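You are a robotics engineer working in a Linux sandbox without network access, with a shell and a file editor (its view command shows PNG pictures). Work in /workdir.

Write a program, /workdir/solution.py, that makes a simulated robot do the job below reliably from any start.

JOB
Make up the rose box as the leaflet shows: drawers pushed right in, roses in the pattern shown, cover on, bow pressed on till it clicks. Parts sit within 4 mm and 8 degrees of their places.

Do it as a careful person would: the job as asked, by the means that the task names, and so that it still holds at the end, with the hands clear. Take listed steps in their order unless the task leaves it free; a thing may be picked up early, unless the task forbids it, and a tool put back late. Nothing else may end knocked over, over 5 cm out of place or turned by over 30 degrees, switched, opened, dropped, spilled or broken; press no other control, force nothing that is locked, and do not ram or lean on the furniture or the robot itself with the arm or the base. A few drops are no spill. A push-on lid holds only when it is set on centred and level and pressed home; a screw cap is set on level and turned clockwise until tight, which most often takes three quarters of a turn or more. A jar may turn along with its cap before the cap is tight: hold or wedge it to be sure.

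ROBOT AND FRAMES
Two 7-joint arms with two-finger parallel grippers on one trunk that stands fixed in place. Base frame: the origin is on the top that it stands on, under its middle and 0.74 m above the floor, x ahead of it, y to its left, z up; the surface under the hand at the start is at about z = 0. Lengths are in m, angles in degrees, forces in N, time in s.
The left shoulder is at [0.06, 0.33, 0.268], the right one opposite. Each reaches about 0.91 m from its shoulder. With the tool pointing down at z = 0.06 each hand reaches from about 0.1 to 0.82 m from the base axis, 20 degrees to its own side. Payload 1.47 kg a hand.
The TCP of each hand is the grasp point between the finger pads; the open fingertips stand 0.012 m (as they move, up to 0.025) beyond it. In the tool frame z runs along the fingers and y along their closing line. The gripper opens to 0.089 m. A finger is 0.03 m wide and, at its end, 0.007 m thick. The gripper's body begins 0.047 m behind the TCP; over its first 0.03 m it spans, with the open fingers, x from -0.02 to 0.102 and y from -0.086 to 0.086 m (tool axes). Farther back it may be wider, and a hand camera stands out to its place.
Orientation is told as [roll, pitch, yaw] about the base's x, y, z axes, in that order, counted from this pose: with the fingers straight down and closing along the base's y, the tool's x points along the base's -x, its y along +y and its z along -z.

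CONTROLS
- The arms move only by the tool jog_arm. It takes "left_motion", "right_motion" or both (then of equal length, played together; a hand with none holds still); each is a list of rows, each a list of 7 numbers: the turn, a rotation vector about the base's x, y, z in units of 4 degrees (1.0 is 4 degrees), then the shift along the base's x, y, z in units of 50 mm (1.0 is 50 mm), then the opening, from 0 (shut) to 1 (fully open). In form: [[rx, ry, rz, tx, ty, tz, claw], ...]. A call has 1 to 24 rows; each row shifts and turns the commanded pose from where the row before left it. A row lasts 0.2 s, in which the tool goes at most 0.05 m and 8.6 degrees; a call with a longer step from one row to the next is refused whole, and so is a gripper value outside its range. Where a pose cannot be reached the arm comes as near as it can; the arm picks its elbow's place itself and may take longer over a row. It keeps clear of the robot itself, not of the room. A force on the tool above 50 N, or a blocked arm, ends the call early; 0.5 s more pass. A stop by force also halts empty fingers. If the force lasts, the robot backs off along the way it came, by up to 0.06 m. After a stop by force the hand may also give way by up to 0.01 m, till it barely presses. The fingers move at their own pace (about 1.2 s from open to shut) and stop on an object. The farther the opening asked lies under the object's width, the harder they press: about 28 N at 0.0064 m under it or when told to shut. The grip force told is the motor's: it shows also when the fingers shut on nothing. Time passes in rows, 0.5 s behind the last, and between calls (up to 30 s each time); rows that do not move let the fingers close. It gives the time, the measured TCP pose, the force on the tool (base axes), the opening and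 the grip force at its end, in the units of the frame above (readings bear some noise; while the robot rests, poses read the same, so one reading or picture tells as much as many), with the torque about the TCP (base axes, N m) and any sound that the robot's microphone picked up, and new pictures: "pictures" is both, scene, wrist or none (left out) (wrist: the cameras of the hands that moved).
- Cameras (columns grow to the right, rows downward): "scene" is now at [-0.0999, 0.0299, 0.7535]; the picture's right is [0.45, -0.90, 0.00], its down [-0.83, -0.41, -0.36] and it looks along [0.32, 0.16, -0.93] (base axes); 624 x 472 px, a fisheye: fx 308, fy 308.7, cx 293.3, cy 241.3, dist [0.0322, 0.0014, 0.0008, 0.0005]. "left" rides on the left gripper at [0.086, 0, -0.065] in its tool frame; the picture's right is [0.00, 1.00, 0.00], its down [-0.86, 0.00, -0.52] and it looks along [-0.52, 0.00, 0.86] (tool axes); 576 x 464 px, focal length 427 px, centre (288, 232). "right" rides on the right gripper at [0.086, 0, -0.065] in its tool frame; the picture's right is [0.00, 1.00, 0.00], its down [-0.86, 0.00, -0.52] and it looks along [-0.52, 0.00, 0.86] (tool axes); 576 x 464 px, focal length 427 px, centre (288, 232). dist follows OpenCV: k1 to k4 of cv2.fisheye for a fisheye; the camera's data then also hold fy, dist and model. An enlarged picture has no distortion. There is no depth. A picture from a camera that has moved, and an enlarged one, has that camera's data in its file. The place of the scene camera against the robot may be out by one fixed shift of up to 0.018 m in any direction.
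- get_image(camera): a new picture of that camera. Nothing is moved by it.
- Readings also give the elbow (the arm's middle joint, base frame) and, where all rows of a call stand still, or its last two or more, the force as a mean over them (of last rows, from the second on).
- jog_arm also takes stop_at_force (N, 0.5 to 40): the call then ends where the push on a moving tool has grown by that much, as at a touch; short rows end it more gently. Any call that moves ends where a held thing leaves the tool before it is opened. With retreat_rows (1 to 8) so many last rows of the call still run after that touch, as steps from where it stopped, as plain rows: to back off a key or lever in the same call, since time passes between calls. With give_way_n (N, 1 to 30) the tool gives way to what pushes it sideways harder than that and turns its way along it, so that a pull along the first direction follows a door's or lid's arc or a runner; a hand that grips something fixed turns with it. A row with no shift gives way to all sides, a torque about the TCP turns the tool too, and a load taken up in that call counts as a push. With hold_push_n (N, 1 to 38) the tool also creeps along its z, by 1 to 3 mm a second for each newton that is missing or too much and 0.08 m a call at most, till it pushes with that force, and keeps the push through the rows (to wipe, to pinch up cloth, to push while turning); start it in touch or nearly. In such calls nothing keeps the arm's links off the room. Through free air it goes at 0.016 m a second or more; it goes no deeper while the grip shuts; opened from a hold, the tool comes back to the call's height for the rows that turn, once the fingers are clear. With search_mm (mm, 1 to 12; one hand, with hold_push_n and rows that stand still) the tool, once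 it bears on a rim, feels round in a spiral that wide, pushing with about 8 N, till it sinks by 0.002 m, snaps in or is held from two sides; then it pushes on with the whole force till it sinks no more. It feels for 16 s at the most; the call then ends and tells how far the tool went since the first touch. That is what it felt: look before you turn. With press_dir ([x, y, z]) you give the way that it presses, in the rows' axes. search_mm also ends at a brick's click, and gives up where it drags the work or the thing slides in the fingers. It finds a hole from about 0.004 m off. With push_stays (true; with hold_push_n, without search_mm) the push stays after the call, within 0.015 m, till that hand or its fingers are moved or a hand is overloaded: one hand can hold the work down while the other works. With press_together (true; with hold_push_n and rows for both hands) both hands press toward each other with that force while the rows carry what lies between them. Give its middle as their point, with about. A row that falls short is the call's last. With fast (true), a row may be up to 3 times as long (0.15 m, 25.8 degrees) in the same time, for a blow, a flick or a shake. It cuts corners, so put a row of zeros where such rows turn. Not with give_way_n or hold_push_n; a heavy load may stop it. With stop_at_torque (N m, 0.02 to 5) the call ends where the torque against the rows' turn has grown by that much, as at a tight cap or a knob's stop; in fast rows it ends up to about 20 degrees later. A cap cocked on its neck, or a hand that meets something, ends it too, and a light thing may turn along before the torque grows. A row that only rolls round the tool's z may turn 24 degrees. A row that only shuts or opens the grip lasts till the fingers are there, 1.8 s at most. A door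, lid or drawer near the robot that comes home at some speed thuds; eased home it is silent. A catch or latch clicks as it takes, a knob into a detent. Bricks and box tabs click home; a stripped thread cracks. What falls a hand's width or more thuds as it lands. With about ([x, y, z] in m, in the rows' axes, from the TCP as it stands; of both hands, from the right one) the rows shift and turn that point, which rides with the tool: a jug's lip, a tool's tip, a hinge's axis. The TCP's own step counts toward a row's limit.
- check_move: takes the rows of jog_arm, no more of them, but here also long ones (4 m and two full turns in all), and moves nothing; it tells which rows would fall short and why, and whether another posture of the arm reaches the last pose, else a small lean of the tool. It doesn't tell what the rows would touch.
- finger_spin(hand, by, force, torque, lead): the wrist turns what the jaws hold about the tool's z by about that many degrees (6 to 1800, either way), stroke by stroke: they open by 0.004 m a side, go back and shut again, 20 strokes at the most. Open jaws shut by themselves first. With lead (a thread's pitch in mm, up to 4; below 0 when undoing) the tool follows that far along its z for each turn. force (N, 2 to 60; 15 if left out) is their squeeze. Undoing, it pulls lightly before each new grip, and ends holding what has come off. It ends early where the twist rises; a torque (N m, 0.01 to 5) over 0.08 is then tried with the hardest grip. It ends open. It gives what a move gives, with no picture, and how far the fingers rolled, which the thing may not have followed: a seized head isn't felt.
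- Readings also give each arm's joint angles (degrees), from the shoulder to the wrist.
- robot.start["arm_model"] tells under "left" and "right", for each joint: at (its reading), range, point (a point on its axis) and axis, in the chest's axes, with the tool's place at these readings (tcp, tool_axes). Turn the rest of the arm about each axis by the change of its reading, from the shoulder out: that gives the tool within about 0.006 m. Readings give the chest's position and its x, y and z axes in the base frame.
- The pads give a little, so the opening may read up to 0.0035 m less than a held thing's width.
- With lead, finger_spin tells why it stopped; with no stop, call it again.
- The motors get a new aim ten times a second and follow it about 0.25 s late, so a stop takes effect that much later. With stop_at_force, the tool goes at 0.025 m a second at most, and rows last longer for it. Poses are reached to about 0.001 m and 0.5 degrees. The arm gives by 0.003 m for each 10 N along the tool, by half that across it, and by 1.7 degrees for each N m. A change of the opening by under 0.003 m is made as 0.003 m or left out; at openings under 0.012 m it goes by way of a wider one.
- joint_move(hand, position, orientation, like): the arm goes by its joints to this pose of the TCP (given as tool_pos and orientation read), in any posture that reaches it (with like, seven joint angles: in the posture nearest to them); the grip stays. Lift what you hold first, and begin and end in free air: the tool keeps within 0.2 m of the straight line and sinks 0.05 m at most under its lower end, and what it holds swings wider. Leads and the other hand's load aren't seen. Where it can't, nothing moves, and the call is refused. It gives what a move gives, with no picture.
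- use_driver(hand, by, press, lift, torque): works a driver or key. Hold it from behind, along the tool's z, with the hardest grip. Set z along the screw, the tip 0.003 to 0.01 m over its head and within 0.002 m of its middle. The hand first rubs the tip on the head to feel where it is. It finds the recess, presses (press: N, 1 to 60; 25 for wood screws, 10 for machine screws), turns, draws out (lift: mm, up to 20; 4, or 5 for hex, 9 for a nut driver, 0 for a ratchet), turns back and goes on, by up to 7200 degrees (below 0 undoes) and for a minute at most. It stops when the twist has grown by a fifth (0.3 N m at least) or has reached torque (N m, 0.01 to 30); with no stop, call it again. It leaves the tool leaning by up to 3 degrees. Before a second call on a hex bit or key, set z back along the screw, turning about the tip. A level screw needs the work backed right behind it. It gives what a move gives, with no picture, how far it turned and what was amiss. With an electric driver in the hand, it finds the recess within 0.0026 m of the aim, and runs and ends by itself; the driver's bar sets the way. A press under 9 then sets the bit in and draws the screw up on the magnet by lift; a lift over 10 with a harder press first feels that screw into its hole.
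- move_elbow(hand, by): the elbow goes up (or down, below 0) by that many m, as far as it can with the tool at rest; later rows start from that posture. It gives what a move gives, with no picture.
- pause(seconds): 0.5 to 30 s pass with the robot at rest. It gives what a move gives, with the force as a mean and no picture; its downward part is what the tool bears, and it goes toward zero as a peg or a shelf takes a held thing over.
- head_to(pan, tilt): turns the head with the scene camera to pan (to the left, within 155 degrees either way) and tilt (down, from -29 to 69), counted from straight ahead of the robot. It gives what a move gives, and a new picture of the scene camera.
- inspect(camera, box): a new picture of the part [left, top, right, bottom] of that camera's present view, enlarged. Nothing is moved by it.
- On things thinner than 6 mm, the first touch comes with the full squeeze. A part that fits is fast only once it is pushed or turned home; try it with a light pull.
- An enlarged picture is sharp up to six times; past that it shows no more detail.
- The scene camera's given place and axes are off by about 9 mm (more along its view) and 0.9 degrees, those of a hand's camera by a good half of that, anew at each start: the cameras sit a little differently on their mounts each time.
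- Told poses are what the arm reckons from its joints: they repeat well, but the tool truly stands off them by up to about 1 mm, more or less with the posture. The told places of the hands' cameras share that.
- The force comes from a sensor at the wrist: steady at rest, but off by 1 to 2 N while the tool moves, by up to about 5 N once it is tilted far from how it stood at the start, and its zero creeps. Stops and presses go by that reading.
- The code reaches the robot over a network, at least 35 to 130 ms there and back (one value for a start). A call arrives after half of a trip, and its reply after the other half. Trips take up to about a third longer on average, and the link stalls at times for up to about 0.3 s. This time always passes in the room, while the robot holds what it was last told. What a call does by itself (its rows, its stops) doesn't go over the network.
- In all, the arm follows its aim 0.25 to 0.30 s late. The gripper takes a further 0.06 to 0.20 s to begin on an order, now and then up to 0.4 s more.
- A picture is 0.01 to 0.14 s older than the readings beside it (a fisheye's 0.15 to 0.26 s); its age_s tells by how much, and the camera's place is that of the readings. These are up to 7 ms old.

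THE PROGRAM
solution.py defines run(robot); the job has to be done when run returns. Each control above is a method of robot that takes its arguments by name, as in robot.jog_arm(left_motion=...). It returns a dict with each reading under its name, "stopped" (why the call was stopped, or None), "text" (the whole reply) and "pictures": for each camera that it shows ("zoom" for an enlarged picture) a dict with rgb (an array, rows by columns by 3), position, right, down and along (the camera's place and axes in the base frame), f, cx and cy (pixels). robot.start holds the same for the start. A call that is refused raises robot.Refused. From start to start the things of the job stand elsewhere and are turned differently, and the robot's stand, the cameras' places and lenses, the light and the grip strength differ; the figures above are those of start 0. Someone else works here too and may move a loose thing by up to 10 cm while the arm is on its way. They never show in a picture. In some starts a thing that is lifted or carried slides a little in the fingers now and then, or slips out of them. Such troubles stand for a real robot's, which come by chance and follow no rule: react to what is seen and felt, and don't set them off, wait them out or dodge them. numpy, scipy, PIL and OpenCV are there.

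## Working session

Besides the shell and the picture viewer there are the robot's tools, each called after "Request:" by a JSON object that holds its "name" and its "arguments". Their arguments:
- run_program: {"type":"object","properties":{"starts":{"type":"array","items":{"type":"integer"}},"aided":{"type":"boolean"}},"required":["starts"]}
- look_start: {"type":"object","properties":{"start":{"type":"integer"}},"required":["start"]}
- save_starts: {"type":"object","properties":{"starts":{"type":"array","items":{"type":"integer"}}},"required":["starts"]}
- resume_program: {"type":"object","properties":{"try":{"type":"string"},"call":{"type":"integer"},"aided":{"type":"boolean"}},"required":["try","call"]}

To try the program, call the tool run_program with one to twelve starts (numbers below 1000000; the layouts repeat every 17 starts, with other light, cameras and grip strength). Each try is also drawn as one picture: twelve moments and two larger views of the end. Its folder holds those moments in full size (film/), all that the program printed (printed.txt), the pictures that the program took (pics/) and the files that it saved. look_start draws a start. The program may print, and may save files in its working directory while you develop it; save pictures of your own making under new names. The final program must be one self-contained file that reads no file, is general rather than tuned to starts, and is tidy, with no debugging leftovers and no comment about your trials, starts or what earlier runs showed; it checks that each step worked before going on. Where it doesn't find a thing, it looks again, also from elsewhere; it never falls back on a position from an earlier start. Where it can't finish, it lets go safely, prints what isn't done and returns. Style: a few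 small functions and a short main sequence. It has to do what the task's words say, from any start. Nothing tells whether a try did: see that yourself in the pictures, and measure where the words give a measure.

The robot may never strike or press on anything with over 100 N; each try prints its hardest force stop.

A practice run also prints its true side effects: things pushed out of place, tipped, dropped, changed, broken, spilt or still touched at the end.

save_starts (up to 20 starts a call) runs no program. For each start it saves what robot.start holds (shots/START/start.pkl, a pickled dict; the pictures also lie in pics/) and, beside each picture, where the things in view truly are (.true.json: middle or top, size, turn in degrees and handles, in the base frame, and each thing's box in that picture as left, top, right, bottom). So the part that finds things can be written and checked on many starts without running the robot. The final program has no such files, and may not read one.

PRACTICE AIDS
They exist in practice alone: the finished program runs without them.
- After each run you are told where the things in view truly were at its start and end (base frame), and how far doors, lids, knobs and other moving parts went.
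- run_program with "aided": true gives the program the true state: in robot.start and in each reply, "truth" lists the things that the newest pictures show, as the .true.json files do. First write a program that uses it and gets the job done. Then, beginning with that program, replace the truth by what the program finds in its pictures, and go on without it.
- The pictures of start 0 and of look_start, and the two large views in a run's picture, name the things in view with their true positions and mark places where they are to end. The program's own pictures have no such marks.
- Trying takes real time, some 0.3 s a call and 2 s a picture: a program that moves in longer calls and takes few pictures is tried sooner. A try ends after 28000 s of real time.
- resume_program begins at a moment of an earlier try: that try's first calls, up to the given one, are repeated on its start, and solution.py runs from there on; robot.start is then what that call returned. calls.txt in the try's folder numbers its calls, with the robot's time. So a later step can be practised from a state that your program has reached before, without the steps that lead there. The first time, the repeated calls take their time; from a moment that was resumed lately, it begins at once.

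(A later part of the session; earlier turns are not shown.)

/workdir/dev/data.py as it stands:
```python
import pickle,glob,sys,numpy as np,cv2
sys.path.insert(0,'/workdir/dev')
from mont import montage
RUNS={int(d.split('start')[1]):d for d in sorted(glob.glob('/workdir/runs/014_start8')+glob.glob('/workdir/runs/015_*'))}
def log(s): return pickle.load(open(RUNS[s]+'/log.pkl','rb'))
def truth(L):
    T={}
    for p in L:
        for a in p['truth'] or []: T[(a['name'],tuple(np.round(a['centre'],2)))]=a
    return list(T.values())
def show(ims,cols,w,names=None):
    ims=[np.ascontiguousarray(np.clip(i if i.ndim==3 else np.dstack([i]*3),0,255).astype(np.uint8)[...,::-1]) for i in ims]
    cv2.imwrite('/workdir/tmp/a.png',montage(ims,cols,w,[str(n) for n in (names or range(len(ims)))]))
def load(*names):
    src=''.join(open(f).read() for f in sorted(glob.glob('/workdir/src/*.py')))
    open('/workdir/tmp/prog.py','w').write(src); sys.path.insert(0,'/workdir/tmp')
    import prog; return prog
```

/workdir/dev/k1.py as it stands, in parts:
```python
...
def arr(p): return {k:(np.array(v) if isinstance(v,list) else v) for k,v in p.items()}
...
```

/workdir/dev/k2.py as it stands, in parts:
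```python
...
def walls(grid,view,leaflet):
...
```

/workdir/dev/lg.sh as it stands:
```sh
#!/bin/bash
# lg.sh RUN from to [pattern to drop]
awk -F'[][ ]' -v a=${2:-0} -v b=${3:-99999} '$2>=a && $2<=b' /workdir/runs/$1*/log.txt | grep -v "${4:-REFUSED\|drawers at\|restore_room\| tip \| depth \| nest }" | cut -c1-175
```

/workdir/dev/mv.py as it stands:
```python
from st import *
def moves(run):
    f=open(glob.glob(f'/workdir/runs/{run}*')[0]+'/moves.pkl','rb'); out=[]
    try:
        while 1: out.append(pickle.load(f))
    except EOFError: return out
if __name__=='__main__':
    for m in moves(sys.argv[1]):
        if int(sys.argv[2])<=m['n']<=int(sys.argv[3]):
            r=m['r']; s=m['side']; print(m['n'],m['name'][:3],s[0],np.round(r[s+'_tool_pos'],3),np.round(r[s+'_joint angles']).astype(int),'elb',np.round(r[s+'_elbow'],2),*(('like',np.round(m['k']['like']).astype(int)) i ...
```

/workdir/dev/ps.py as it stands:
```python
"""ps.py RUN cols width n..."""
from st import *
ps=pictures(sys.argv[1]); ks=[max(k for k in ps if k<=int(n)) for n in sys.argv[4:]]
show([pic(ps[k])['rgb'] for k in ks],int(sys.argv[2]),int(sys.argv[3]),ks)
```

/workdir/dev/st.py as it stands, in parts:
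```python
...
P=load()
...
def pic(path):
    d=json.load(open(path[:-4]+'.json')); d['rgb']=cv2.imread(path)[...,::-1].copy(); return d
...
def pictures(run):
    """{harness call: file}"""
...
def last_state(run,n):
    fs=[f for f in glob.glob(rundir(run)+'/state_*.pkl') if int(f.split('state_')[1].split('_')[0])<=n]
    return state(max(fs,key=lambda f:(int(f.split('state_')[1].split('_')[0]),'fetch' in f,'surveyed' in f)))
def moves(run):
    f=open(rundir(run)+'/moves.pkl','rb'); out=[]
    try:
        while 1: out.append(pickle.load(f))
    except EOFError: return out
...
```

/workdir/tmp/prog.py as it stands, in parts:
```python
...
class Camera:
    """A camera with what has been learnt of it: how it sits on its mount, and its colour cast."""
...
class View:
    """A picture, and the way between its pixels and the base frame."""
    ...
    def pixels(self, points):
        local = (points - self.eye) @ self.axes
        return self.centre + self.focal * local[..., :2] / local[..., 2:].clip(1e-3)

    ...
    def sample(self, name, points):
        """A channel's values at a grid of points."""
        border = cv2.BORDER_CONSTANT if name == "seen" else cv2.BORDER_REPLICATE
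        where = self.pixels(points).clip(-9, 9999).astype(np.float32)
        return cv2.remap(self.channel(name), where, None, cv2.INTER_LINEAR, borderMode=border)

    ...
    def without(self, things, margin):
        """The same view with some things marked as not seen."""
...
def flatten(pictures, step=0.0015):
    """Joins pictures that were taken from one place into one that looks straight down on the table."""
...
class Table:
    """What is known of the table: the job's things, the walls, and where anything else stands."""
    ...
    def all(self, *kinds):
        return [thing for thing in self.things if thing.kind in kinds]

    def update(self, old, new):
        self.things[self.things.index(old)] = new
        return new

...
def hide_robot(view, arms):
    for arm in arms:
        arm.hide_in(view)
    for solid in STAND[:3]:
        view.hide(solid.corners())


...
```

View /workdir/runs/031_start7/film.png

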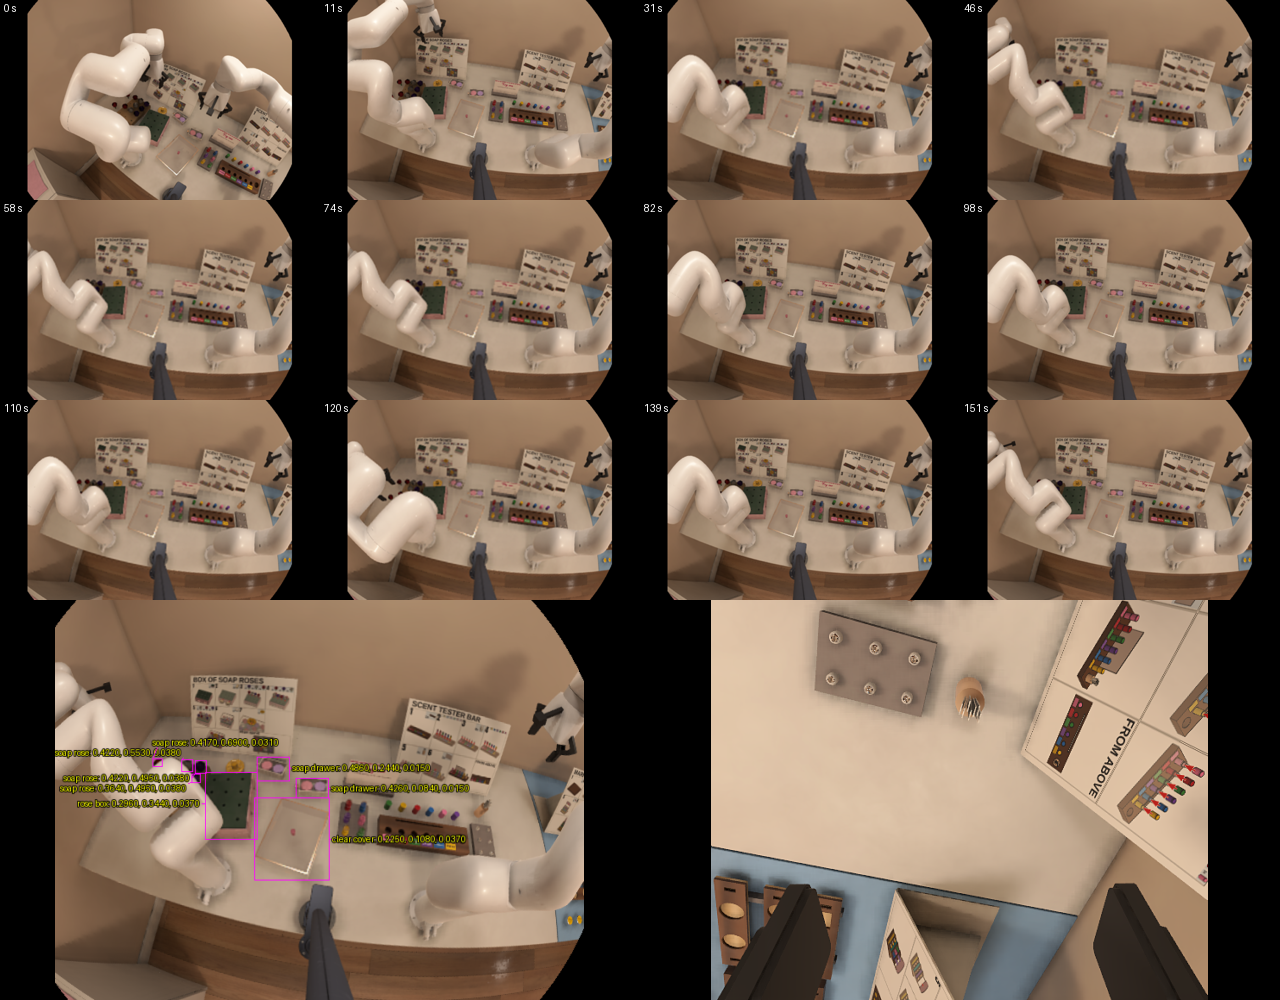

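```bash
cd /workdir && cat dev/k1.py; cat dev/st.py | head -80; ls runs/031_start7 runs/031_start7/pics | head -40
```

```text
"""caches all scene views (first survey of each run) with the bench as surveyed"""
from st import *
import os
def arr(p): return {k:(np.array(v) if isinstance(v,list) else v) for k,v in p.items()}
def scenes():
    for d in sorted(glob.glob('/workdir/runs/0*')):
        run=os.path.basename(d)
        if not glob.glob(d+'/state_*surveyed.pkl') or not os.path.exists(d+'/moves.pkl'): continue
        try: ps=pictures(run)
        except Exception as e: continue
        ks=[k for k in ps if 'zoom' in ps[k]][:3]
        if len(ks)<3: continue
        try: b=state(min(glob.glob(d+'/state_*surveyed.pkl'),key=lambda f:int(f.split('state_')[1].split('_')[0])))
        except Exception as e: continue
        for m in moves(run):
            if m['n']<=ks[0]: b.arms[0].readings.update(m['r'])
        for a in b.arms: a.held=None
        cam=P.Camera(); cam.mount=b.camera.mount
        v=P.View(cam,P.flatten([arr(pic(ps[k])) for k in ks])); P.hide_robot(v,b.arms)
        yield run,b,v
if __name__=='__main__':
    out=[]
    for run,b,v in scenes():
        t=P.Table(); t.things=b.table.all('box','leaflet'); t.find_walls(v)
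        out.append((int(run.split('start')[1])%17,run,[round(float(abs(w.centre).max()-2),2) for w in t.walls]))
    for L in range(17): print(L,*[f'{r[:3]}:{w}' for l,r,w in out if l==L])
import sys,pickle,json,glob,numpy as np,cv2
sys.path.insert(0,'/workdir/dev')
from data import load,show
P=load()
P._say=print; P._fmt=lambda l:[t.kind for t in l]; P._err=lambda t:t.kind
def state(f):
    b=pickle.load(open(f,'rb'))
    for k,v in dict(move=None,failed=[],box_place=b.__dict__.get("box_place")).items(): b.table.__dict__.setdefault(k,v)
    t=b.table
    if t.grid.shape[0]>200:
        for k in('grid','known','clutter','to_clutter','to_unknown'): setattr(t,k,getattr(t,k)[72:258].copy())
        t.eye=np.array([-0.1,0.03,0.75])
    for t in b.table.things+b.table.reserved+[a.held for a in b.arms if a.held]: t.__dict__.setdefault('ajar',{})
    return b
def plot(b,extra=(),scale=1):
    t=b.table; g=t.grid
    im=np.full(g.shape,255,np.uint8); im[~t.known]=(190,190,190); im[t.clutter]=(0,0,0)
    col={'box':(0,150,0),'drawer':(255,0,255),'cover':(0,150,255),'bow':(220,200,0),'rack':(140,80,0),'red':(255,0,0),'white':(100,200,200),'purple':(120,0,200),'leaflet':(255,150,150),'lane':(0,255,0)}
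    for w in t.walls+P.STAND: im[w.distance(g+[0,0,0.02])<0]=(120,120,120)
    for th in list(t.things)+list(extra):
        for z in (0.01,0.05,0.1)[:3 if th.kind=='leaflet' else 2]:
            im[P.clearance(np.insert(g+[0,0,z],3,0.003,-1),th.solids())<0]=col[th.kind]
    return im[3:168][::-1,::-1]
def pic(path):
    d=json.load(open(path[:-4]+'.json')); d['rgb']=cv2.imread(path)[...,::-1].copy(); return d
import re
def rundir(run): return glob.glob(f'/workdir/runs/{run}*')[0]
def official(run,n):
    """number in calls.txt of harness call n"""
    return n-sum(int(m.group(1))<=n for m in re.finditer(r'\[(\d+) \d+s\] REFUSED',open(rundir(run)+'/log.txt').read()))
def pictures(run):
    """{harness call: file}"""
    d=rundir(run); log=open(d+'/log.txt').read()
    ref={int(m.group(1)) for m in re.finditer(r'\[(\d+) \d+s\] REFUSED',log)}
    fs=[f for f in sorted(glob.glob(d+'/pics/*.png'),key=lambda f:int(f.split('/')[-1].split('_')[0])) if not f.split('/')[-1].startswith('000')]
    if glob.glob(d+'/shots.txt'): return dict(zip(map(int,open(d+'/shots.txt').read().split()),fs[-len(open(d+'/shots.txt').read().split()):]))
    out={}; n=0
    for l in open(d+'/calls.txt').read().strip().split('\n'):
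        n+=1
        while n in ref: n+=1
        if l.split()[-1] in('get_image','inspect','head_to'): out[n]=fs[len(out)]
    return out
def last_state(run,n):
    fs=[f for f in glob.glob(rundir(run)+'/state_*.pkl') if int(f.split('state_')[1].split('_')[0])<=n]
    return state(max(fs,key=lambda f:(int(f.split('state_')[1].split('_')[0]),'fetch' in f,'surveyed' in f)))
def moves(run):
    f=open(rundir(run)+'/moves.pkl','rb'); out=[]
    try:
        while 1: out.append(pickle.load(f))
    except EOFError: return out
def view_at(run,n):
    """bench state and masked view of the newest picture at harness call n"""
    ps=pictures(run); k=max(k for k in ps if k<=n); b=last_state(run,k)
    for m in moves(run):
        if m['n']<=k: b.arms[0].readings.update(m['r'])
    arm=[a for a in b.arms if a.side in ps[k]][0]; v=P.View(arm.camera,pic(ps[k])); P.hide_robot(v,b.arms); return b,arm,v
def overlay(v,things,im=None):
    im=v.picture['rgb'].copy() if im is None else im
    for t in things:
        for ch,pts in t.parts(): cv2.polylines(im,[v.outline(pts)],True,(0,255,0),1)
    return im
if __name__=='__main__':
    bs=[state(f) for f in sys.argv[1:]]
    show([plot(b) for b in bs],min(len(bs),2),600,[f.split('/')[1] for f in sys.argv[1:]])
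runs/031_start7:
calls.txt
film
film.png
log.txt
moves.pkl
pics
printed.txt
shots.txt
solution.py
state_0_survey.pkl
state_105_survey.pkl
state_27_survey.pkl
state_40_survey.pkl
state_53_survey.pkl
state_66_survey.pkl
state_79_survey.pkl
state_92_survey.pkl

runs/031_start7/pics:
000_left.json
000_left.png
000_right.json
000_right.png
000_scene.json
000_scene.png
005_scene.json
005_scene.png
006_zoom.json
006_zoom.png
007_zoom.json
007_zoom.png
008_zoom.json
008_zoom.png
014_right.json
014_right.png
017_right.json
017_right.png
022_left.json
022_left.png
```

```bash
cd /workdir/dev && cat > m1.py <<'E'
from k1 import *
run=sys.argv[1]
ps=pictures(run); ks=[k for k in ps if 'zoom' in ps[k]][:3]
b=last_state(run,30)
for m in moves(run):
    if m['n']<=ks[0]: b.arms[0].readings.update(m['r'])
v=P.View(P.Camera(),P.flatten([arr(pic(ps[k])) for k in ks])); P.hide_robot(v,b.arms)
print([(w.centre).round(2) for w in b.table.walls], [(t.kind,t.pos.round(2)) for t in b.table.things])
g=b.table.grid
im=v.picture['rgb'][::-1,::-1]
w=(v.sample('wall',g)*255).astype(np.uint8); s=v.sample('seen',g)
w=np.dstack([w,w,w]); w[s<0.5]=(0,0,120)
show([im.copy(),w[::-1,::-1].copy()],1,900)
E
python3 m1.py 031_start7
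```

```text
[array([2.77, 0.  , 0.  ])] [('box', array([0.3 , 0.34, 0.  ])), ('leaflet', array([0.56, 0.4 , 0.  ]))]
```

View /workdir/tmp/a.png

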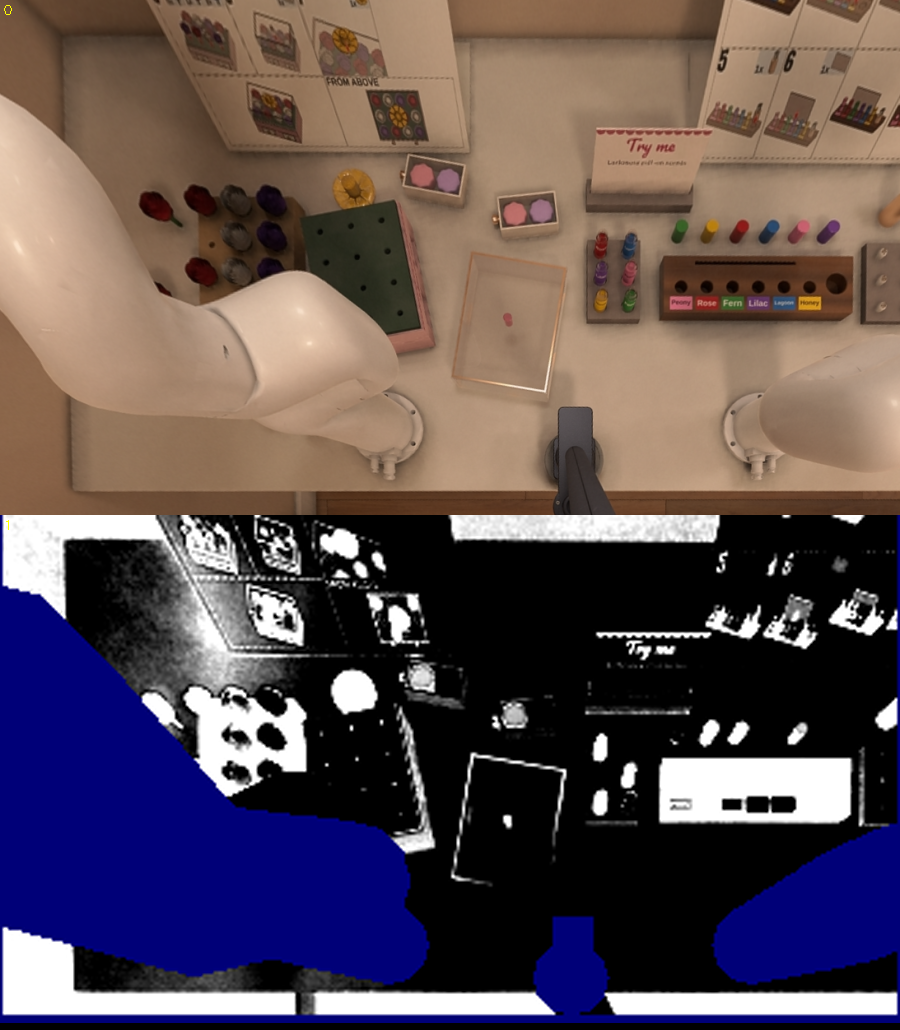

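```bash
cd /workdir/dev && cat > m2.py <<'E'
"""caches wall/seen maps of every first scene"""
from k1 import *
out=[]
for d in sorted(glob.glob('/workdir/runs/0*')):
    run=os.path.basename(d)
    if not os.path.exists(d+'/moves.pkl'): continue
    try:
        ps=pictures(run); ks=[k for k in ps if 'zoom' in ps[k]][:3]
        if len(ks)<3: continue
        fs=sorted(glob.glob(d+'/state_*.pkl'),key=lambda f:int(f.split('state_')[1].split('_')[0]))
        b=next(b for b in map(state,fs) if b.table.box and b.table.all('leaflet'))
        for m in moves(run):
            if m['n']<=ks[0]: b.arms[0].readings.update(m['r'])
        for a in b.arms: a.held=None
        v=P.View(P.Camera(),P.flatten([arr(pic(ps[k])) for k in ks])); P.hide_robot(v,b.arms)
        b.table.box.filled=set()
        v=v.without(b.table.all('box','leaflet'),0.02); g=P.Table().grid
        out.append((run,v.sample('wall',g),v.sample('seen',g),v.colour[0].shape and cv2.remap(v.colour[0]-v.colour[1],v.pixels(g).astype(np.float32),None,cv2.INTER_LINEAR)))
    except Exception as e: print(run,'skip',repr(e)[:50])
pickle.dump(out,open('/workdir/tmp/walls.pkl','wb')); print(len(out))
E
timeout 550 python3 m2.py | tail -15
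```

```text
020_start2 skip IndexError('list index out of range')
021_start2 skip IndexError('list index out of range')
022_start2 skip IndexError('list index out of range')
023_start2 skip IndexError('list index out of range')
024_start2 skip IndexError('list index out of range')
025_start2 skip IndexError('list index out of range')
22
```

```bash
cd /workdir/dev && cat > m3.py <<'E'
from st import *
from scipy import ndimage
D=pickle.load(open('/workdir/tmp/walls.pkl','rb')); g=P.Table().grid
xs,ys=g[:,0,0],g[0,:,1]
print(sorted({int(r.split('start')[1])%17 for r,*_ in D}))
for run,wall,seen,ab in sorted(D,key=lambda d:int(d[0].split('start')[1])%17):
    both=np.array([wall,seen]); left=both[:,(xs>-0.02)&(xs<0.72)].transpose(0,2,1)
    s=run
    for (w,sn),places,lo in ((both,xs,0.62),(left,ys,0.42),(left[:,::-1],-ys[::-1],0.42)):
        vis=ndimage.minimum_filter1d(sn,12,axis=0)>0.9
        rises=ndimage.correlate1d(w,np.repeat([-1,1],6)/6,axis=0)*vis
        share=ndimage.uniform_filter1d(((w*sn).sum(1)+1)/(sn.sum(1)+1),5)
        lasts=np.r_[np.minimum.accumulate(share[::-1])[::-1][6:],np.ones(6)]
        rise=rises.sum(1)/(vis.sum(1)+10)*(places>lo)
        i=(rise*(lasts>0.2)).argmax(); r2=rise*(abs(places-places[i])>0.05); j=r2.argmax()
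        s+=f' | {places[i]:.3f} r{rise[i]:.2f} n{vis[i].sum():3d} l{lasts[i]:.2f} ({places[j]:.2f} r{rise[j]:.2f} l{lasts[j]:.2f})'
    print(s)
E
python3 m3.py
```

```text
[0, 1, 2, 3, 4, 5, 6, 7, 8, 9]
027_start0 | 0.820 r0.31 n210 l1.00 (0.74 r0.02 l0.44) | 0.515 r0.63 n 90 l0.77 (0.60 r0.05 l0.77) | -1.040 r0.00 n  0 l0.01 (0.44 r0.07 l0.04)
028_start0 | 0.820 r0.31 n210 l1.00 (0.72 r0.02 l0.43) | 0.515 r0.64 n 90 l0.77 (0.60 r0.04 l0.77) | -1.040 r0.00 n  0 l0.01 (0.42 r0.06 l0.07)
029_start0 | 0.820 r0.31 n210 l1.00 (0.73 r0.02 l0.43) | 0.515 r0.63 n 90 l0.77 (0.60 r0.03 l0.77) | -1.040 r0.00 n  0 l0.01 (0.44 r0.06 l0.06)
027_start1 | 0.775 r0.33 n210 l0.83 (0.72 r0.02 l0.42) | 0.500 r0.62 n 90 l0.72 (0.58 r0.04 l0.72) | 0.570 r0.11 n 95 l0.22 (0.46 r0.03 l0.04)
028_start1 | 0.775 r0.33 n210 l0.82 (0.72 r0.02 l0.42) | 0.500 r0.62 n 90 l0.71 (0.58 r0.03 l0.71) | 0.565 r0.19 n100 l0.28 (0.46 r0.08 l0.04)
026_start2 | 0.750 r0.36 n212 l0.88 (0.82 r0.01 l1.00) | 0.490 r0.81 n 94 l0.77 (0.81 r0.02 l0.80) | -1.040 r0.00 n  0 l0.01 (0.43 r0.10 l0.04)
026_start3 | 0.755 r0.36 n213 l0.92 (0.64 r0.02 l0.44) | 0.525 r0.78 n 93 l0.82 (0.89 r0.01 l0.85) | 0.550 r0.12 n 97 l0.21 (0.44 r0.04 l0.05)
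027_start3 | 0.755 r0.36 n212 l0.93 (0.63 r0.02 l0.40) | 0.525 r0.76 n 91 l0.88 (0.88 r0.01 l0.91) | 0.550 r0.12 n 97 l0.21 (0.44 r0.04 l0.05)
029_start4 | 0.775 r0.33 n209 l0.77 (0.83 r0.04 l1.00) | 0.725 r0.45 n 52 l1.00 (0.51 r0.24 l0.01) | 0.570 r0.04 n 96 l0.23 (0.44 r0.07 l0.19)
030_start4 | 0.780 r0.33 n208 l0.77 (0.83 r0.04 l1.00) | 0.725 r0.45 n 52 l1.00 (0.51 r0.24 l0.01) | 0.570 r0.04 n 96 l0.24 (0.44 r0.07 l0.19)
031_start4 | 0.780 r0.33 n209 l0.78 (0.83 r0.04 l1.00) | 0.725 r0.45 n 52 l1.00 (0.51 r0.23 l0.01) | 0.570 r0.04 n 96 l0.24 (0.44 r0.07 l0.19)
028_start5 | 0.775 r0.40 n203 l0.63 (0.83 r0.12 l1.00) | 0.900 r0.60 n 24 l0.97 (0.64 r0.23 l0.03) | -1.040 r0.00 n  0 l0.01 (0.42 r0.08 l0.07)
029_start6 | 0.785 r0.36 n211 l0.87 (0.66 r0.03 l0.39) | 0.520 r0.61 n 91 l0.72 (0.58 r0.03 l0.72) | -1.040 r0.00 n  0 l0.01 (0.42 r0.06 l0.03)
030_start6 | 0.785 r0.36 n211 l0.88 (0.67 r0.03 l0.39) | 0.520 r0.61 n 91 l0.73 (0.60 r0.03 l0.73) | -1.040 r0.00 n  0 l0.01 (0.42 r0.06 l0.03)
031_start6 | 0.785 r0.36 n210 l0.88 (0.66 r0.03 l0.39) | 0.520 r0.61 n 90 l0.74 (0.58 r0.04 l0.74) | -1.040 r0.00 n  0 l0.01 (0.42 r0.06 l0.03)
030_start7 | 0.805 r0.45 n199 l0.67 (0.62 r0.15 l0.10) | 0.910 r0.54 n 25 l0.99 (0.57 r0.24 l0.03) | -1.040 r0.00 n  0 l0.01 (0.48 r0.05 l0.11)
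031_start7 | 0.805 r0.45 n201 l0.67 (0.62 r0.15 l0.09) | 0.910 r0.54 n 23 l0.99 (0.57 r0.27 l0.03) | -1.040 r0.00 n  0 l0.01 (0.48 r0.05 l0.11)
030_start8 | 0.755 r0.44 n208 l0.69 (0.81 r0.08 l0.73) | 0.915 r0.63 n 22 l0.99 (0.64 r0.24 l0.03) | -1.040 r0.00 n  0 l0.01 (0.57 r0.06 l0.18)
031_start8 | 0.755 r0.44 n211 l0.69 (0.81 r0.08 l0.74) | 0.915 r0.63 n 23 l0.99 (0.49 r0.26 l0.03) | -1.040 r0.00 n  0 l0.01 (0.57 r0.06 l0.18)
027_start9 | 0.765 r0.32 n212 l0.82 (0.71 r0.01 l0.41) | 0.480 r0.62 n 90 l0.67 (0.53 r0.02 l0.67) | -1.040 r0.00 n  0 l0.01 (0.48 r0.06 l0.05)
028_start9 | 0.765 r0.32 n213 l0.82 (0.83 r0.01 l1.00) | 0.480 r0.62 n 90 l0.66 (0.53 r0.03 l0.66) | 0.570 r0.03 n100 l0.23 (0.48 r0.10 l0.05)
029_start9 | 0.765 r0.32 n212 l0.82 (0.70 r0.01 l0.40) | 0.480 r0.62 n 90 l0.66 (0.53 r0.02 l0.66) | 0.570 r0.03 n101 l0.23 (0.48 r0.09 l0.05)
```

```bash
cd /workdir && cat dev/sub.py && dev/lg.sh 031_start8 440 500; python3 dev/mv.py 031_start8 470 497 | cut -c1-200; tail -5 runs/031_start8/printed.txt
```

```text
def sub(f,a,b):
    import glob
    f=glob.glob(f'/workdir/src/{f}*')[0] if '/' not in f else f
    s=open(f).read(); assert a in s,(f,a); open(f,'w').write(s.replace(a,b,1))
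def cut(f,a,b,new):
    """replace from the start of a up to (not including) b"""
    import glob
    f=glob.glob(f'/workdir/src/{f}*')[0] if '/' not in f else f
    s=open(f).read(); i=s.index(a); j=s.index(b,i+1) if b else len(s); open(f,'w').write(s[:i]+new+s[j:])
[446 729s] planted 0.0
[446 729s] == fetch [8 10] real 734 cpu 75
[446 729s] plan purple(0.364,0.496,0.053 y0 s0.96)<0.2,0.8 t0> left 8 3.3 165
[451 735s] hover purple(0.364,0.496,0.053 y0 s0.93)<-0.2,0.7 t0> [0.0002 0.     0.    ] 0.66
[464 755s] planted 0.0
[464 755s] == fetch [10] real 770 cpu 77
[464 755s] plan white(0.422,0.552,0.053 y0 s0.72)<-0.3,-0.9 t0> left 10 2.2 180
[469 762s] hover white(0.421,0.553,0.053 y0 s0.71)<-0.7,-0.2 t0> [-0.0006  0.0002  0.    ] 0.47
[482 780s] planted 0.0
[482 780s] == fetch [14] real 805 cpu 79
[482 780s] plan cover(0.150,-0.150,0.000 y-88 s0.41)<0.4,-0.3 -0.4> left 14 2.5 180
[490 793s] hover cover(0.150,-0.151,0.000 y-87 s0.24)<0.4,-1.2 1.0> [0.0001 0.0004 0.    ] 0.85
[496 817s]    text: the right upper arm leant on something, up to 13 N
[496 817s]    text: heard: thud
[496 817s]    text: stopped (left hand): the held thing left the tool; the commanded pose is now the measured one
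[496 817s] END real 854s cpu 93s
470 jog l [0.422 0.552 0.113] [ -6   2 -26 136   1  43 -32] elb [0.11 0.36 0.56] [ 0.4 -1.1 -0.4] 0.0473 
471 jog l [0.421 0.554 0.073] [ -6   8 -25 137   6  36 -36] elb [0.14 0.36 0.55] [ 0.3 -1.  -0.3] 0.0473 
472 jog l [0.421 0.554 0.073] [ -6   8 -25 137   5  36 -36] elb [0.14 0.36 0.55] [ 0.1 -1.2  1.4] 0.0317 
473 jog l [0.42  0.554 0.128] [ -6   0 -26 135   0  45 -32] elb [0.1  0.36 0.56] [ 0.5 -1.2 -0.6] 0.0312 
474 jog l [0.421 0.554 0.168] [ -6  -4 -26 132  -2  52 -30] elb [0.08 0.36 0.56] [ 0.3 -1.1 -0.6] 0.0312 
475 joi l [0.279 0.275 0.209] [ 14 -52   0 160   0  72 -10] elb [-0.13  0.38  0.49] like [ 15 -52   0 160   0  72 -10] 
477 jog l [0.296 0.268 0.151] [ 15 -43   0 166   0  57 -10] elb [-0.1   0.37  0.52] [ 0.3 -1.1 -0.7] 0.0312 
478 jog l [0.295 0.268 0.113] [ 15 -38   0 170   0  48 -10] elb [-0.07  0.37  0.53] [ 0.9 -1.  -0.8] 0.0312 STOP
479 jog l [0.295 0.268 0.113] [ 15 -38   0 170   0  48 -10] elb [-0.07  0.37  0.53] [ 0.2 -1.1 -0.4] 0.0421 
480 jog l [0.295 0.269 0.153] [ 15 -44   0 166   0  58 -10] elb [-0.1   0.37  0.52] [ 0.3 -1.2 -0.5] 0.0421 
481 jog l [0.279 0.275 0.209] [ 14 -52   0 160   0  72 -10] elb [-0.13  0.38  0.49] [ 0.4 -0.9 -0.5] 0.0421 
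483 joi l [0.269 0.351 0.226] [   0  -52  -28  157    6   80 -108] elb [-0.14  0.36  0.49] like [   0  -51  -28  157    7   80 -108] 
485 joi l [0.309 0.175 0.519] [ 20 -55   6 124   6  74 -31] elb [-0.14  0.4   0.48] like [ 20 -55   6 124   6  74 -31] 
486 joi l [ 0.183 -0.09   0.242] [ 57  -7  16 122   2  65 134] elb [0.06 0.31 0.56] like [ 61  -7  12 122   2  65 134] 
487 jog l [ 0.183 -0.09   0.242] [ 57  -7  16 122   2  65 134] elb [0.06 0.31 0.56] [ 0.3 -1.  -0.4] 0.0889 
489 jog l [ 0.15  -0.151  0.122] [ 60  12  20 121  -6  48 145] elb [0.1  0.22 0.54] [ 0.1 -1.  -0.7] 0.0889 
491 jog l [ 0.15  -0.151  0.122] [ 60  12  20 121  -6  47 145] elb [0.1  0.23 0.54] [ 0.2 -1.  -0.4] 0.04 
492 jog l [ 0.151 -0.151  0.082] [ 61  17  19 123  -8  42 147] elb [0.11 0.21 0.53] [ 0.2 -1.  -0.4] 0.04 
493 jog l [ 0.151 -0.151  0.082] [ 61  17  19 123  -8  42 147] elb [0.11 0.21 0.54] [ 0.1 -0.8 -0.2] 0.014 
494 jog l [ 0.15  -0.15   0.152] [ 60   9  20 119  -4  52 144] elb [0.09 0.24 0.55] [ 0.3 -0.7 -3.1] 0.014 
495 jog l [ 0.15  -0.15   0.192] [ 60   6  20 116  -2  58 143] elb [0.08 0.25 0.55] [ 0.5 -1.1 -3.1] 0.014 
496 joi l [ 0.135 -0.136  0.366] [ 52  -7  16 105  27  79 106] elb [0.06 0.31 0.56] like [ 53  -5  12  98  32  89 101] STOP
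Looking again: a drawer is not where it was.
Looking again: a white rose is not where it was.
[496]    text: the right upper arm leant on something, up to 13 N
[496] END real 854s cpu 93s
```

View /workdir/runs/031_start8/film.png

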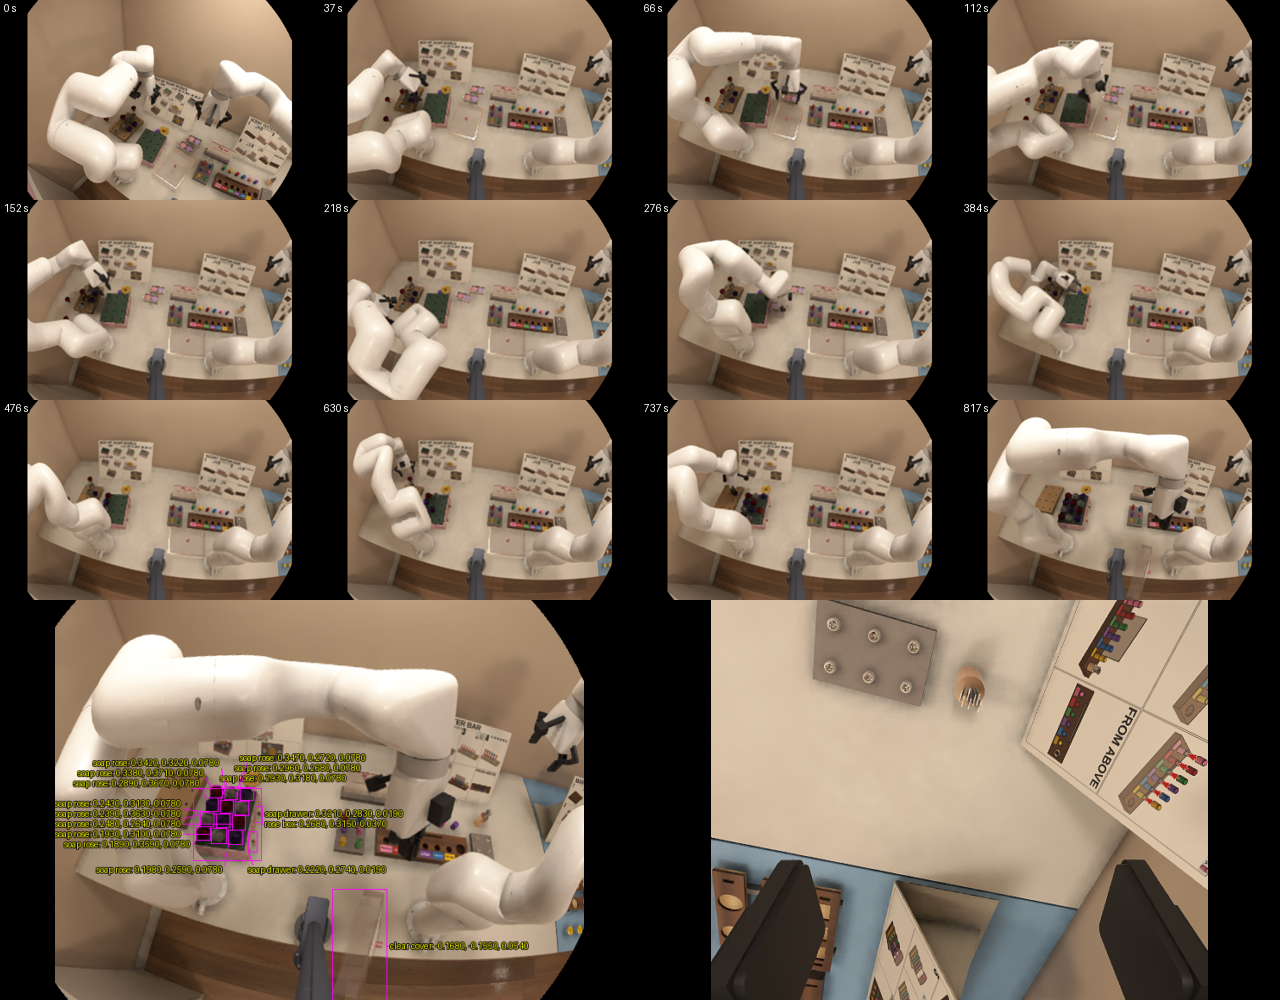

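```bash
cd /workdir && dev/lg.sh 031_start6 0 190 | head -50; grep -n "crack" runs/031_start6/log.txt
```

```text
[76 145s] surveyed walls [0.71, 0.48] missing {'red': 1} real 116s
[76 145s] == make_room real 116 cpu 17
[76 145s] room 5.6 [0.075 0.    0.   ] [drawer(0.431,-0.136,0.000 y-170 s0.62)<-0.1,-0.4 0.0> bow(0.421,0.010,0.000 y0 s0.77)] right 6
[76 145s] set aside drawer(0.431,-0.136,0.000 y-170 s0.62)<-0.1,-0.4 0.0> right [ 0.49 -0.11  0.  ] 1.9 180
[80 159s] hover drawer(0.431,-0.136,0.000 y-170 s0.65)<-0.1,-0.7 0.0> [ 0.0001 -0.0005  0.    ] 0.52
[84 165s]    text: heard: crack
[89 178s] set aside bow(0.421,0.010,0.000 y0 s0.77) right [0.13 0.13 0.  ] 2.0 180
[94 183s] hover bow(0.421,0.008,0.000 y0 s0.83) [ 0.0001 -0.0003  0.    ] 0.81
[117 222s] == fetch [12 13] real 197 cpu 23
[117 222s] plan drawer(0.490,-0.110,0.000 y0 s0.00)<0.0,0.5 0.0> right 12 1.8 180
[123 229s] hover drawer(0.488,-0.112,0.000 y1 s0.61)<-1.9,-0.2 0.6> [ 0.0015 -0.0001  0.    ] 0.32
[130 241s] check_box 0.0014 0.28
[140 258s] drawer out 0.0417 0.0002
[150 276s] drawer out -0.0008 0.0012
[150 276s] == fetch [13] real 239 cpu 24
[150 276s] plan drawer(0.602,-0.302,0.000 y141 s0.69)<-1.2,-1.0 -0.4> right 13 2.6 180
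[156 282s] hover drawer(0.602,-0.301,0.000 y141 s0.67)<-1.1,-0.4 -0.4> [-0.     -0.0002  0.    ] 0.54
[163 293s] check_box 0.0004 0.3
[173 313s] drawer out 0.0414 -0.0008
[184 337s] drawer out -0.0002 -0.0011
10:[84 165s]    text: heard: crack
```

```bash
cd /workdir && python3 dev/mv.py 031_start6 77 90 | cut -c1-200; cat dev/k5.py; grep -l crack runs/*/log.txt; cd dev; python3 - <<'E'
from st import *
for m in moves('031_start6'):
    if 82<=m['n']<=86: print(m['n'],{k:v for k,v in m.items() if k not in('r','n')}, {k:v for k,v in m['r'].items() if k.startswith('right') and 'joint' not in k and 'elbow' not in k})
E
```

```text
77 joi r [ 0.436 -0.163  0.144] [-17  -6  40 137   5  48 100] elb [ 0.08 -0.3   0.56] like [-18  -6  41 137   5  48 100] 
79 jog r [ 0.425 -0.103  0.073] [-11  10  42 136 -12  37 121] elb [ 0.16 -0.31  0.55] [-0.1  0.   0.3] 0.0889 
81 jog r [ 0.425 -0.103  0.073] [-11  10  42 136 -12  36 121] elb [ 0.16 -0.31  0.55] [0.3 0.2 0.4] 0.071 
82 jog r [ 0.426 -0.103  0.033] [ -7  17  37 137 -20  31 127] elb [ 0.19 -0.31  0.53] [ 0.4 -0.2  0.4] 0.071 
83 jog r [ 0.426 -0.103  0.034] [ -7  17  37 137 -20  31 127] elb [ 0.19 -0.31  0.54] [-0.7 -0.7  2.6] 0.0523 
84 jog r [ 0.426 -0.104  0.083] [-10   8  42 136  -9  38 119] elb [ 0.15 -0.31  0.55] [ 0.2 -0.2 -0.4] 0.0511 
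85 jog r [ 0.426 -0.104  0.122] [-11   2  43 134  -2  44 113] elb [ 0.11 -0.3   0.56] [-0.1 -0.3 -0.6] 0.0511 
86 joi r [ 0.49  -0.143  0.123] [ -7   9  31 126  -6  46 -62] elb [ 0.15 -0.31  0.55] like [ -6   9  30 126  -6  46 -62] 
87 jog r [ 0.49  -0.144  0.034] [ -3  21  26 128 -16  34 -55] elb [ 0.21 -0.32  0.52] [ 0.2 -0.2  0.8] 0.0511 STOP
88 jog r [ 0.49  -0.144  0.034] [ -3  21  26 128 -16  34 -55] elb [ 0.21 -0.32  0.52] [0.1 0.1 0.1] 0.0718 
89 jog r [ 0.49  -0.144  0.124] [ -6   9  30 126  -6  46 -62] elb [ 0.15 -0.31  0.55] [-0.2 -0.2  0.3] 0.0718 
90 joi r [0.42  0.027 0.126] [ 24  15  22 117  -8  49 -40] elb [ 0.17 -0.26  0.54] like [ 24  15  22 117  -7  49 -40] 
from st import *
for run,a,b in [(x.split(':')[0],*map(int,x.split(':')[1:])) for x in sys.argv[1:]]:
    print(run)
    for m in moves(run):
        if a<=m['n']<=b and m['name']=='jog_arm':
            s=m['side']; r=m['r']; print(m['n'],np.round(r[s+'_tool_pos'],4),r[s+'_orientation'],'F',r[s+'_ft_force'],'T',r[s+'_ft_torque'],r[s+'_finger_gap'],'STOP' if r.get('stopped') else '')
runs/030_start6/log.txt
runs/031_start6/log.txt
82 {'name': 'jog_arm', 'side': 'right', 'k': {'right_motion': [[-0.003078466644233669, -0.0005372784383731534, 5.932409474656356e-16, 0.0011429042036774362, -0.00252317568322738, -0.09925030461678572, 0.7995495495495495], [-0.003078466644233669, -0.0005372784383731534, 5.932409474656356e-16, 0.0011429042036774362, -0.00252317568322738, -0.09925030461678572, 0.7995495495495495], [-0.003078466644233669, -0.0005372784383731534, 5.932409474656356e-16, 0.0011429042036774362, -0.00252317568322738, -0.09925030461678572, 0.7995495495495495], [-0.003078466644233669, -0.0005372784383731534, 5.932409474656356e-16, 0.0011429042036774362, -0.00252317568322738, -0.09925030461678572, 0.7995495495495495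], [-0.003078466644233669, -0.0005372784383731534, 5.932409474656356e-16, 0.0011429042036774362, -0.00252317568322738, -0.09925030461678572, 0.7995495495495495], [-0.003078466644233669, -0.0005372784383731534, 5.932409474656356e-16, 0.0011429042036774362, -0.00252317568322738, -0.09925030461678572, 0.7995495495495495], [-0.003078466644233669, -0.0005372784383731534, 5.932409474656356e-16, 0.0011429042036774362, -0.00252317568322738, -0.09925030461678572, 0.7995495495495495], [-0.003078466644233669, -0.0005372784383731534, 5.932409474656356e-16, 0.0011429042036774362, -0.00252317568322738, -0.09925030461678572, 0.7995495495495495]], 'stop_at_force': 4}} {'right_tool_pos': [0.426, -0.1033, 0.0327], 'right_orientation': [-0.1, 0.1, 99.9], 'right_ft_force': [0.4, -0.2, 0.4], 'right_ft_torque': [0.02, 0.05, 0.01], 'right_finger_gap': 0.071, 'right_grasp_force': 0.0}
83 {'name': 'jog_arm', 'side': 'right', 'k': {'right_motion': [[0.0, 0.0, 0.0, 0.0, 0.0, 0.0, 0.49549549549549543]]}} {'right_tool_pos': [0.4262, -0.1033, 0.0336], 'right_orientation': [-0.1, 0.1, 99.9], 'right_ft_force': [-0.7, -0.7, 2.6], 'right_mean force': [-0.06, -0.05, 1.35], 'right_ft_torque': [0.05, -0.06, 0.01], 'right_finger_gap': 0.0523, 'right_grasp_force': 22.2}
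84 {'name': 'jog_arm', 'side': 'right', 'k': {'right_motion': [[0.0, 0.0, 0.0, 0.0, 0.0, 0.20000000000000004, 0.49549549549549543], [0.0, 0.0, 0.0, 0.0, 0.0, 0.20000000000000004, 0.49549549549549543], [0.0, 0.0, 0.0, 0.0, 0.0, 0.20000000000000004, 0.49549549549549543], [0.0, 0.0, 0.0, 0.0, 0.0, 0.20000000000000004, 0.49549549549549543], [0.0, 0.0, 0.0, 0.0, 0.0, 0.20000000000000004, 0.49549549549549543]]}} {'right_tool_pos': [0.4256, -0.1042, 0.0826], 'right_orientation': [-0.1, 0.1, 99.9], 'right_ft_force': [0.2, -0.2, -0.4], 'right_ft_torque': [0.06, 0.03, 0.01], 'right_finger_gap': 0.0511, 'right_grasp_force': 24.0}
85 {'name': 'jog_arm', 'side': 'right', 'k': {'right_motion': [[0.0, 0.0, 0.0, 0.0, 0.0, 0.4000000000000001, 0.49549549549549543], [0.0, 0.0, 0.0, 0.0, 0.0, 0.4000000000000001, 0.49549549549549543]]}} {'right_tool_pos': [0.4259, -0.1035, 0.1223], 'right_orientation': [-0.1, 0.1, 99.9], 'right_ft_force': [-0.1, -0.3, -0.6], 'right_ft_torque': [0.07, 0.0, 0.0], 'right_finger_gap': 0.0511, 'right_grasp_force': 23.3}
86 {'name': 'joint_move', 'side': 'right', 'k': {'hand': 'right', 'position': [0.49, -0.14338365572020176, 0.12359911640082197], 'orientation': [0.0, 0.0, -89.99999999999999], 'like': [-5.89870105047126, 8.969838958257327, 29.951889563070353, 125.88867995313001, -6.161667955057453, 46.48941971941662, -62.0]}} {'right_tool_pos': [0.4903, -0.1429, 0.1233], 'right_orientation': [0.0, 0.0, -89.9], 'right_ft_force': [-0.3, 0.2, -0.6], 'right_ft_torque': [-0.05, -0.04, 0.0], 'right_finger_gap': 0.0511, 'right_grasp_force': 23.9}
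```

```bash
cd /workdir/dev; python3 - <<'E'
from st import *
import os
for d in sorted(glob.glob('/workdir/runs/0*')):
    run=os.path.basename(d)
    if not os.path.exists(d+'/moves.pkl'): continue
    ms=moves(run); s=[]; prev={}
    for i,m in enumerate(ms):
        if m['name']!='jog_arm': continue
        sd=m['side']; row=m['k'][sd+'_motion'][-1]; g=row[6]*0.0888
        if 0.043<g<0.0455 and not 0.043<prev.get(sd,0)<0.0455 and m['r'][sd+'_finger_gap']>0.047:
            r=m['r']; r2=ms[min(i+1,len(ms)-1)]['r']
            s.append(f"{sd[0]}{m['n']}:{r[sd+'_finger_gap']*1000:.1f}/{r[sd+'_grasp_force']:.0f}>{r2.get(sd+'_finger_gap',0)*1000:.1f}/{r2.get(sd+'_grasp_force',0):.0f} z{r[sd+'_tool_pos'][2]*1000:.0f} p{r[sd+'_orientation'][0]:.0f},{r[sd+'_orientation'][1]:.0f}")
        prev[sd]=g
    if s: print(run,*s,sep=' | ')
E
```

```text
026_start2 | r69:54.5/26>54.5/26 z33 p-0,0 | r97:54.7/27>54.5/27 z34 p0,0 | l117:54.5/27>54.5/27 z33 p-0,0
026_start3 | r149:55.3/28>55.3/27 z33 p0,0 | r177:55.3/28>55.3/27 z34 p-0,0
027_start0 | r79:54.9/28>54.9/28 z32 p-0,-0 | r188:54.9/28>54.9/28 z34 p-0,0
027_start1 | l136:55.2/28>55.2/29 z33 p-0,-0 | l164:55.2/27>55.2/27 z32 p0,-24
027_start3 | r81:55.6/28>55.6/28 z33 p0,0 | r109:55.3/27>55.3/27 z33 p0,0
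027_start9 | r205:54.8/28>54.8/29 z34 p0,0 | r233:54.8/28>54.8/28 z34 p0,0
028_start0 | r78:54.9/28>54.9/28 z33 p0,-0 | r111:55.2/28>55.2/28 z33 p-0,12
028_start1 | r131:55.2/28>54.9/28 z33 p0,-0 | r166:54.9/28>54.9/28 z33 p0,-0
028_start5 | l109:53.7/24>53.7/23 z34 p-0,0 | l142:54.9/27>54.9/27 z34 p-0,-0
028_start9 | r85:54.8/28>54.8/28 z33 p0,0 | r119:54.8/28>54.8/28 z34 p-0,-0 | r165:54.8/27>54.8/26 z33 p0,-0
029_start0 | r127:54.9/28>54.9/28 z33 p0,-0 | r160:54.9/28>54.9/28 z33 p0,0
029_start6 | r95:53.8/25>53.4/26 z34 p0,0
029_start9 | r85:54.8/28>54.8/28 z33 p-0,0 | r158:54.8/28>54.8/28 z35 p0,0
030_start4 | l66:58.1/28>58.1/28 z32 p-12,0 | r201:56.1/28>56.1/28 z34 p0,0
030_start6 | r80:52.6/22>51.1/24 z33 p-0,0 | r122:50.7/25>50.7/25 z34 p0,0 | r191:54.2/27>54.2/26 z34 p0,0
030_start7 | l80:54.8/28>54.8/28 z33 p-0,0 | l114:54.8/28>54.8/28 z34 p-0,-0
030_start8 | r130:54.9/28>54.9/28 z33 p0,0 | r161:54.9/28>54.9/28 z33 p0,0 | r175:54.9/28>54.9/28 z34 p-0,-0 | r189:54.9/28>54.9/28 z33 p-0,-0 | r203:54.9/28>54.9/27 z34 p0,-0 | r217:54.9/28>54.9/27 z34 p0,-0 | r231:54.9/28>54.9/28 z34 p-0,0 | r245:54.9/27>54.9/28 z34 p0,-0
031_start4 | l134:55.1/27>55.1/27 z33 p-0,0 | r163:54.7/28>54.7/28 z33 p0,0 | l198:55.1/28>55.1/28 z32 p0,12
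031_start6 | r83:52.3/22>51.1/24 z34 p-0,0 | r126:50.7/25>50.7/25 z34 p0,0 | r159:53.4/25>53.4/26 z34 p-0,0
031_start8 | l139:54.9/28>54.9/27 z33 p-0,0 | l172:54.9/28>54.9/28 z33 p0,-12
```

```bash
cd /workdir; python3 dev/ps.py 031_start6 2 560 78 80 122 123; cat runs/031_start6/shots.txt | tr '\n' ' ' | cut -c1-300
```

```text
3 4 5 6 10 12 14 17 19 21 24 28 31 34 36 39 42 44 47 49 51 53 57 61 63 73 76 78 80 92 94 106 117 119 121 123 130 140 150 152 154 156 163 173 184 186 195 206 209 211 218 224 228 230 238 244 247 249 256 262 265 267 274 280 283 285 292 298 301 303 310 316 319 321 328 334 337 341 342 343 344 346 348 350
```

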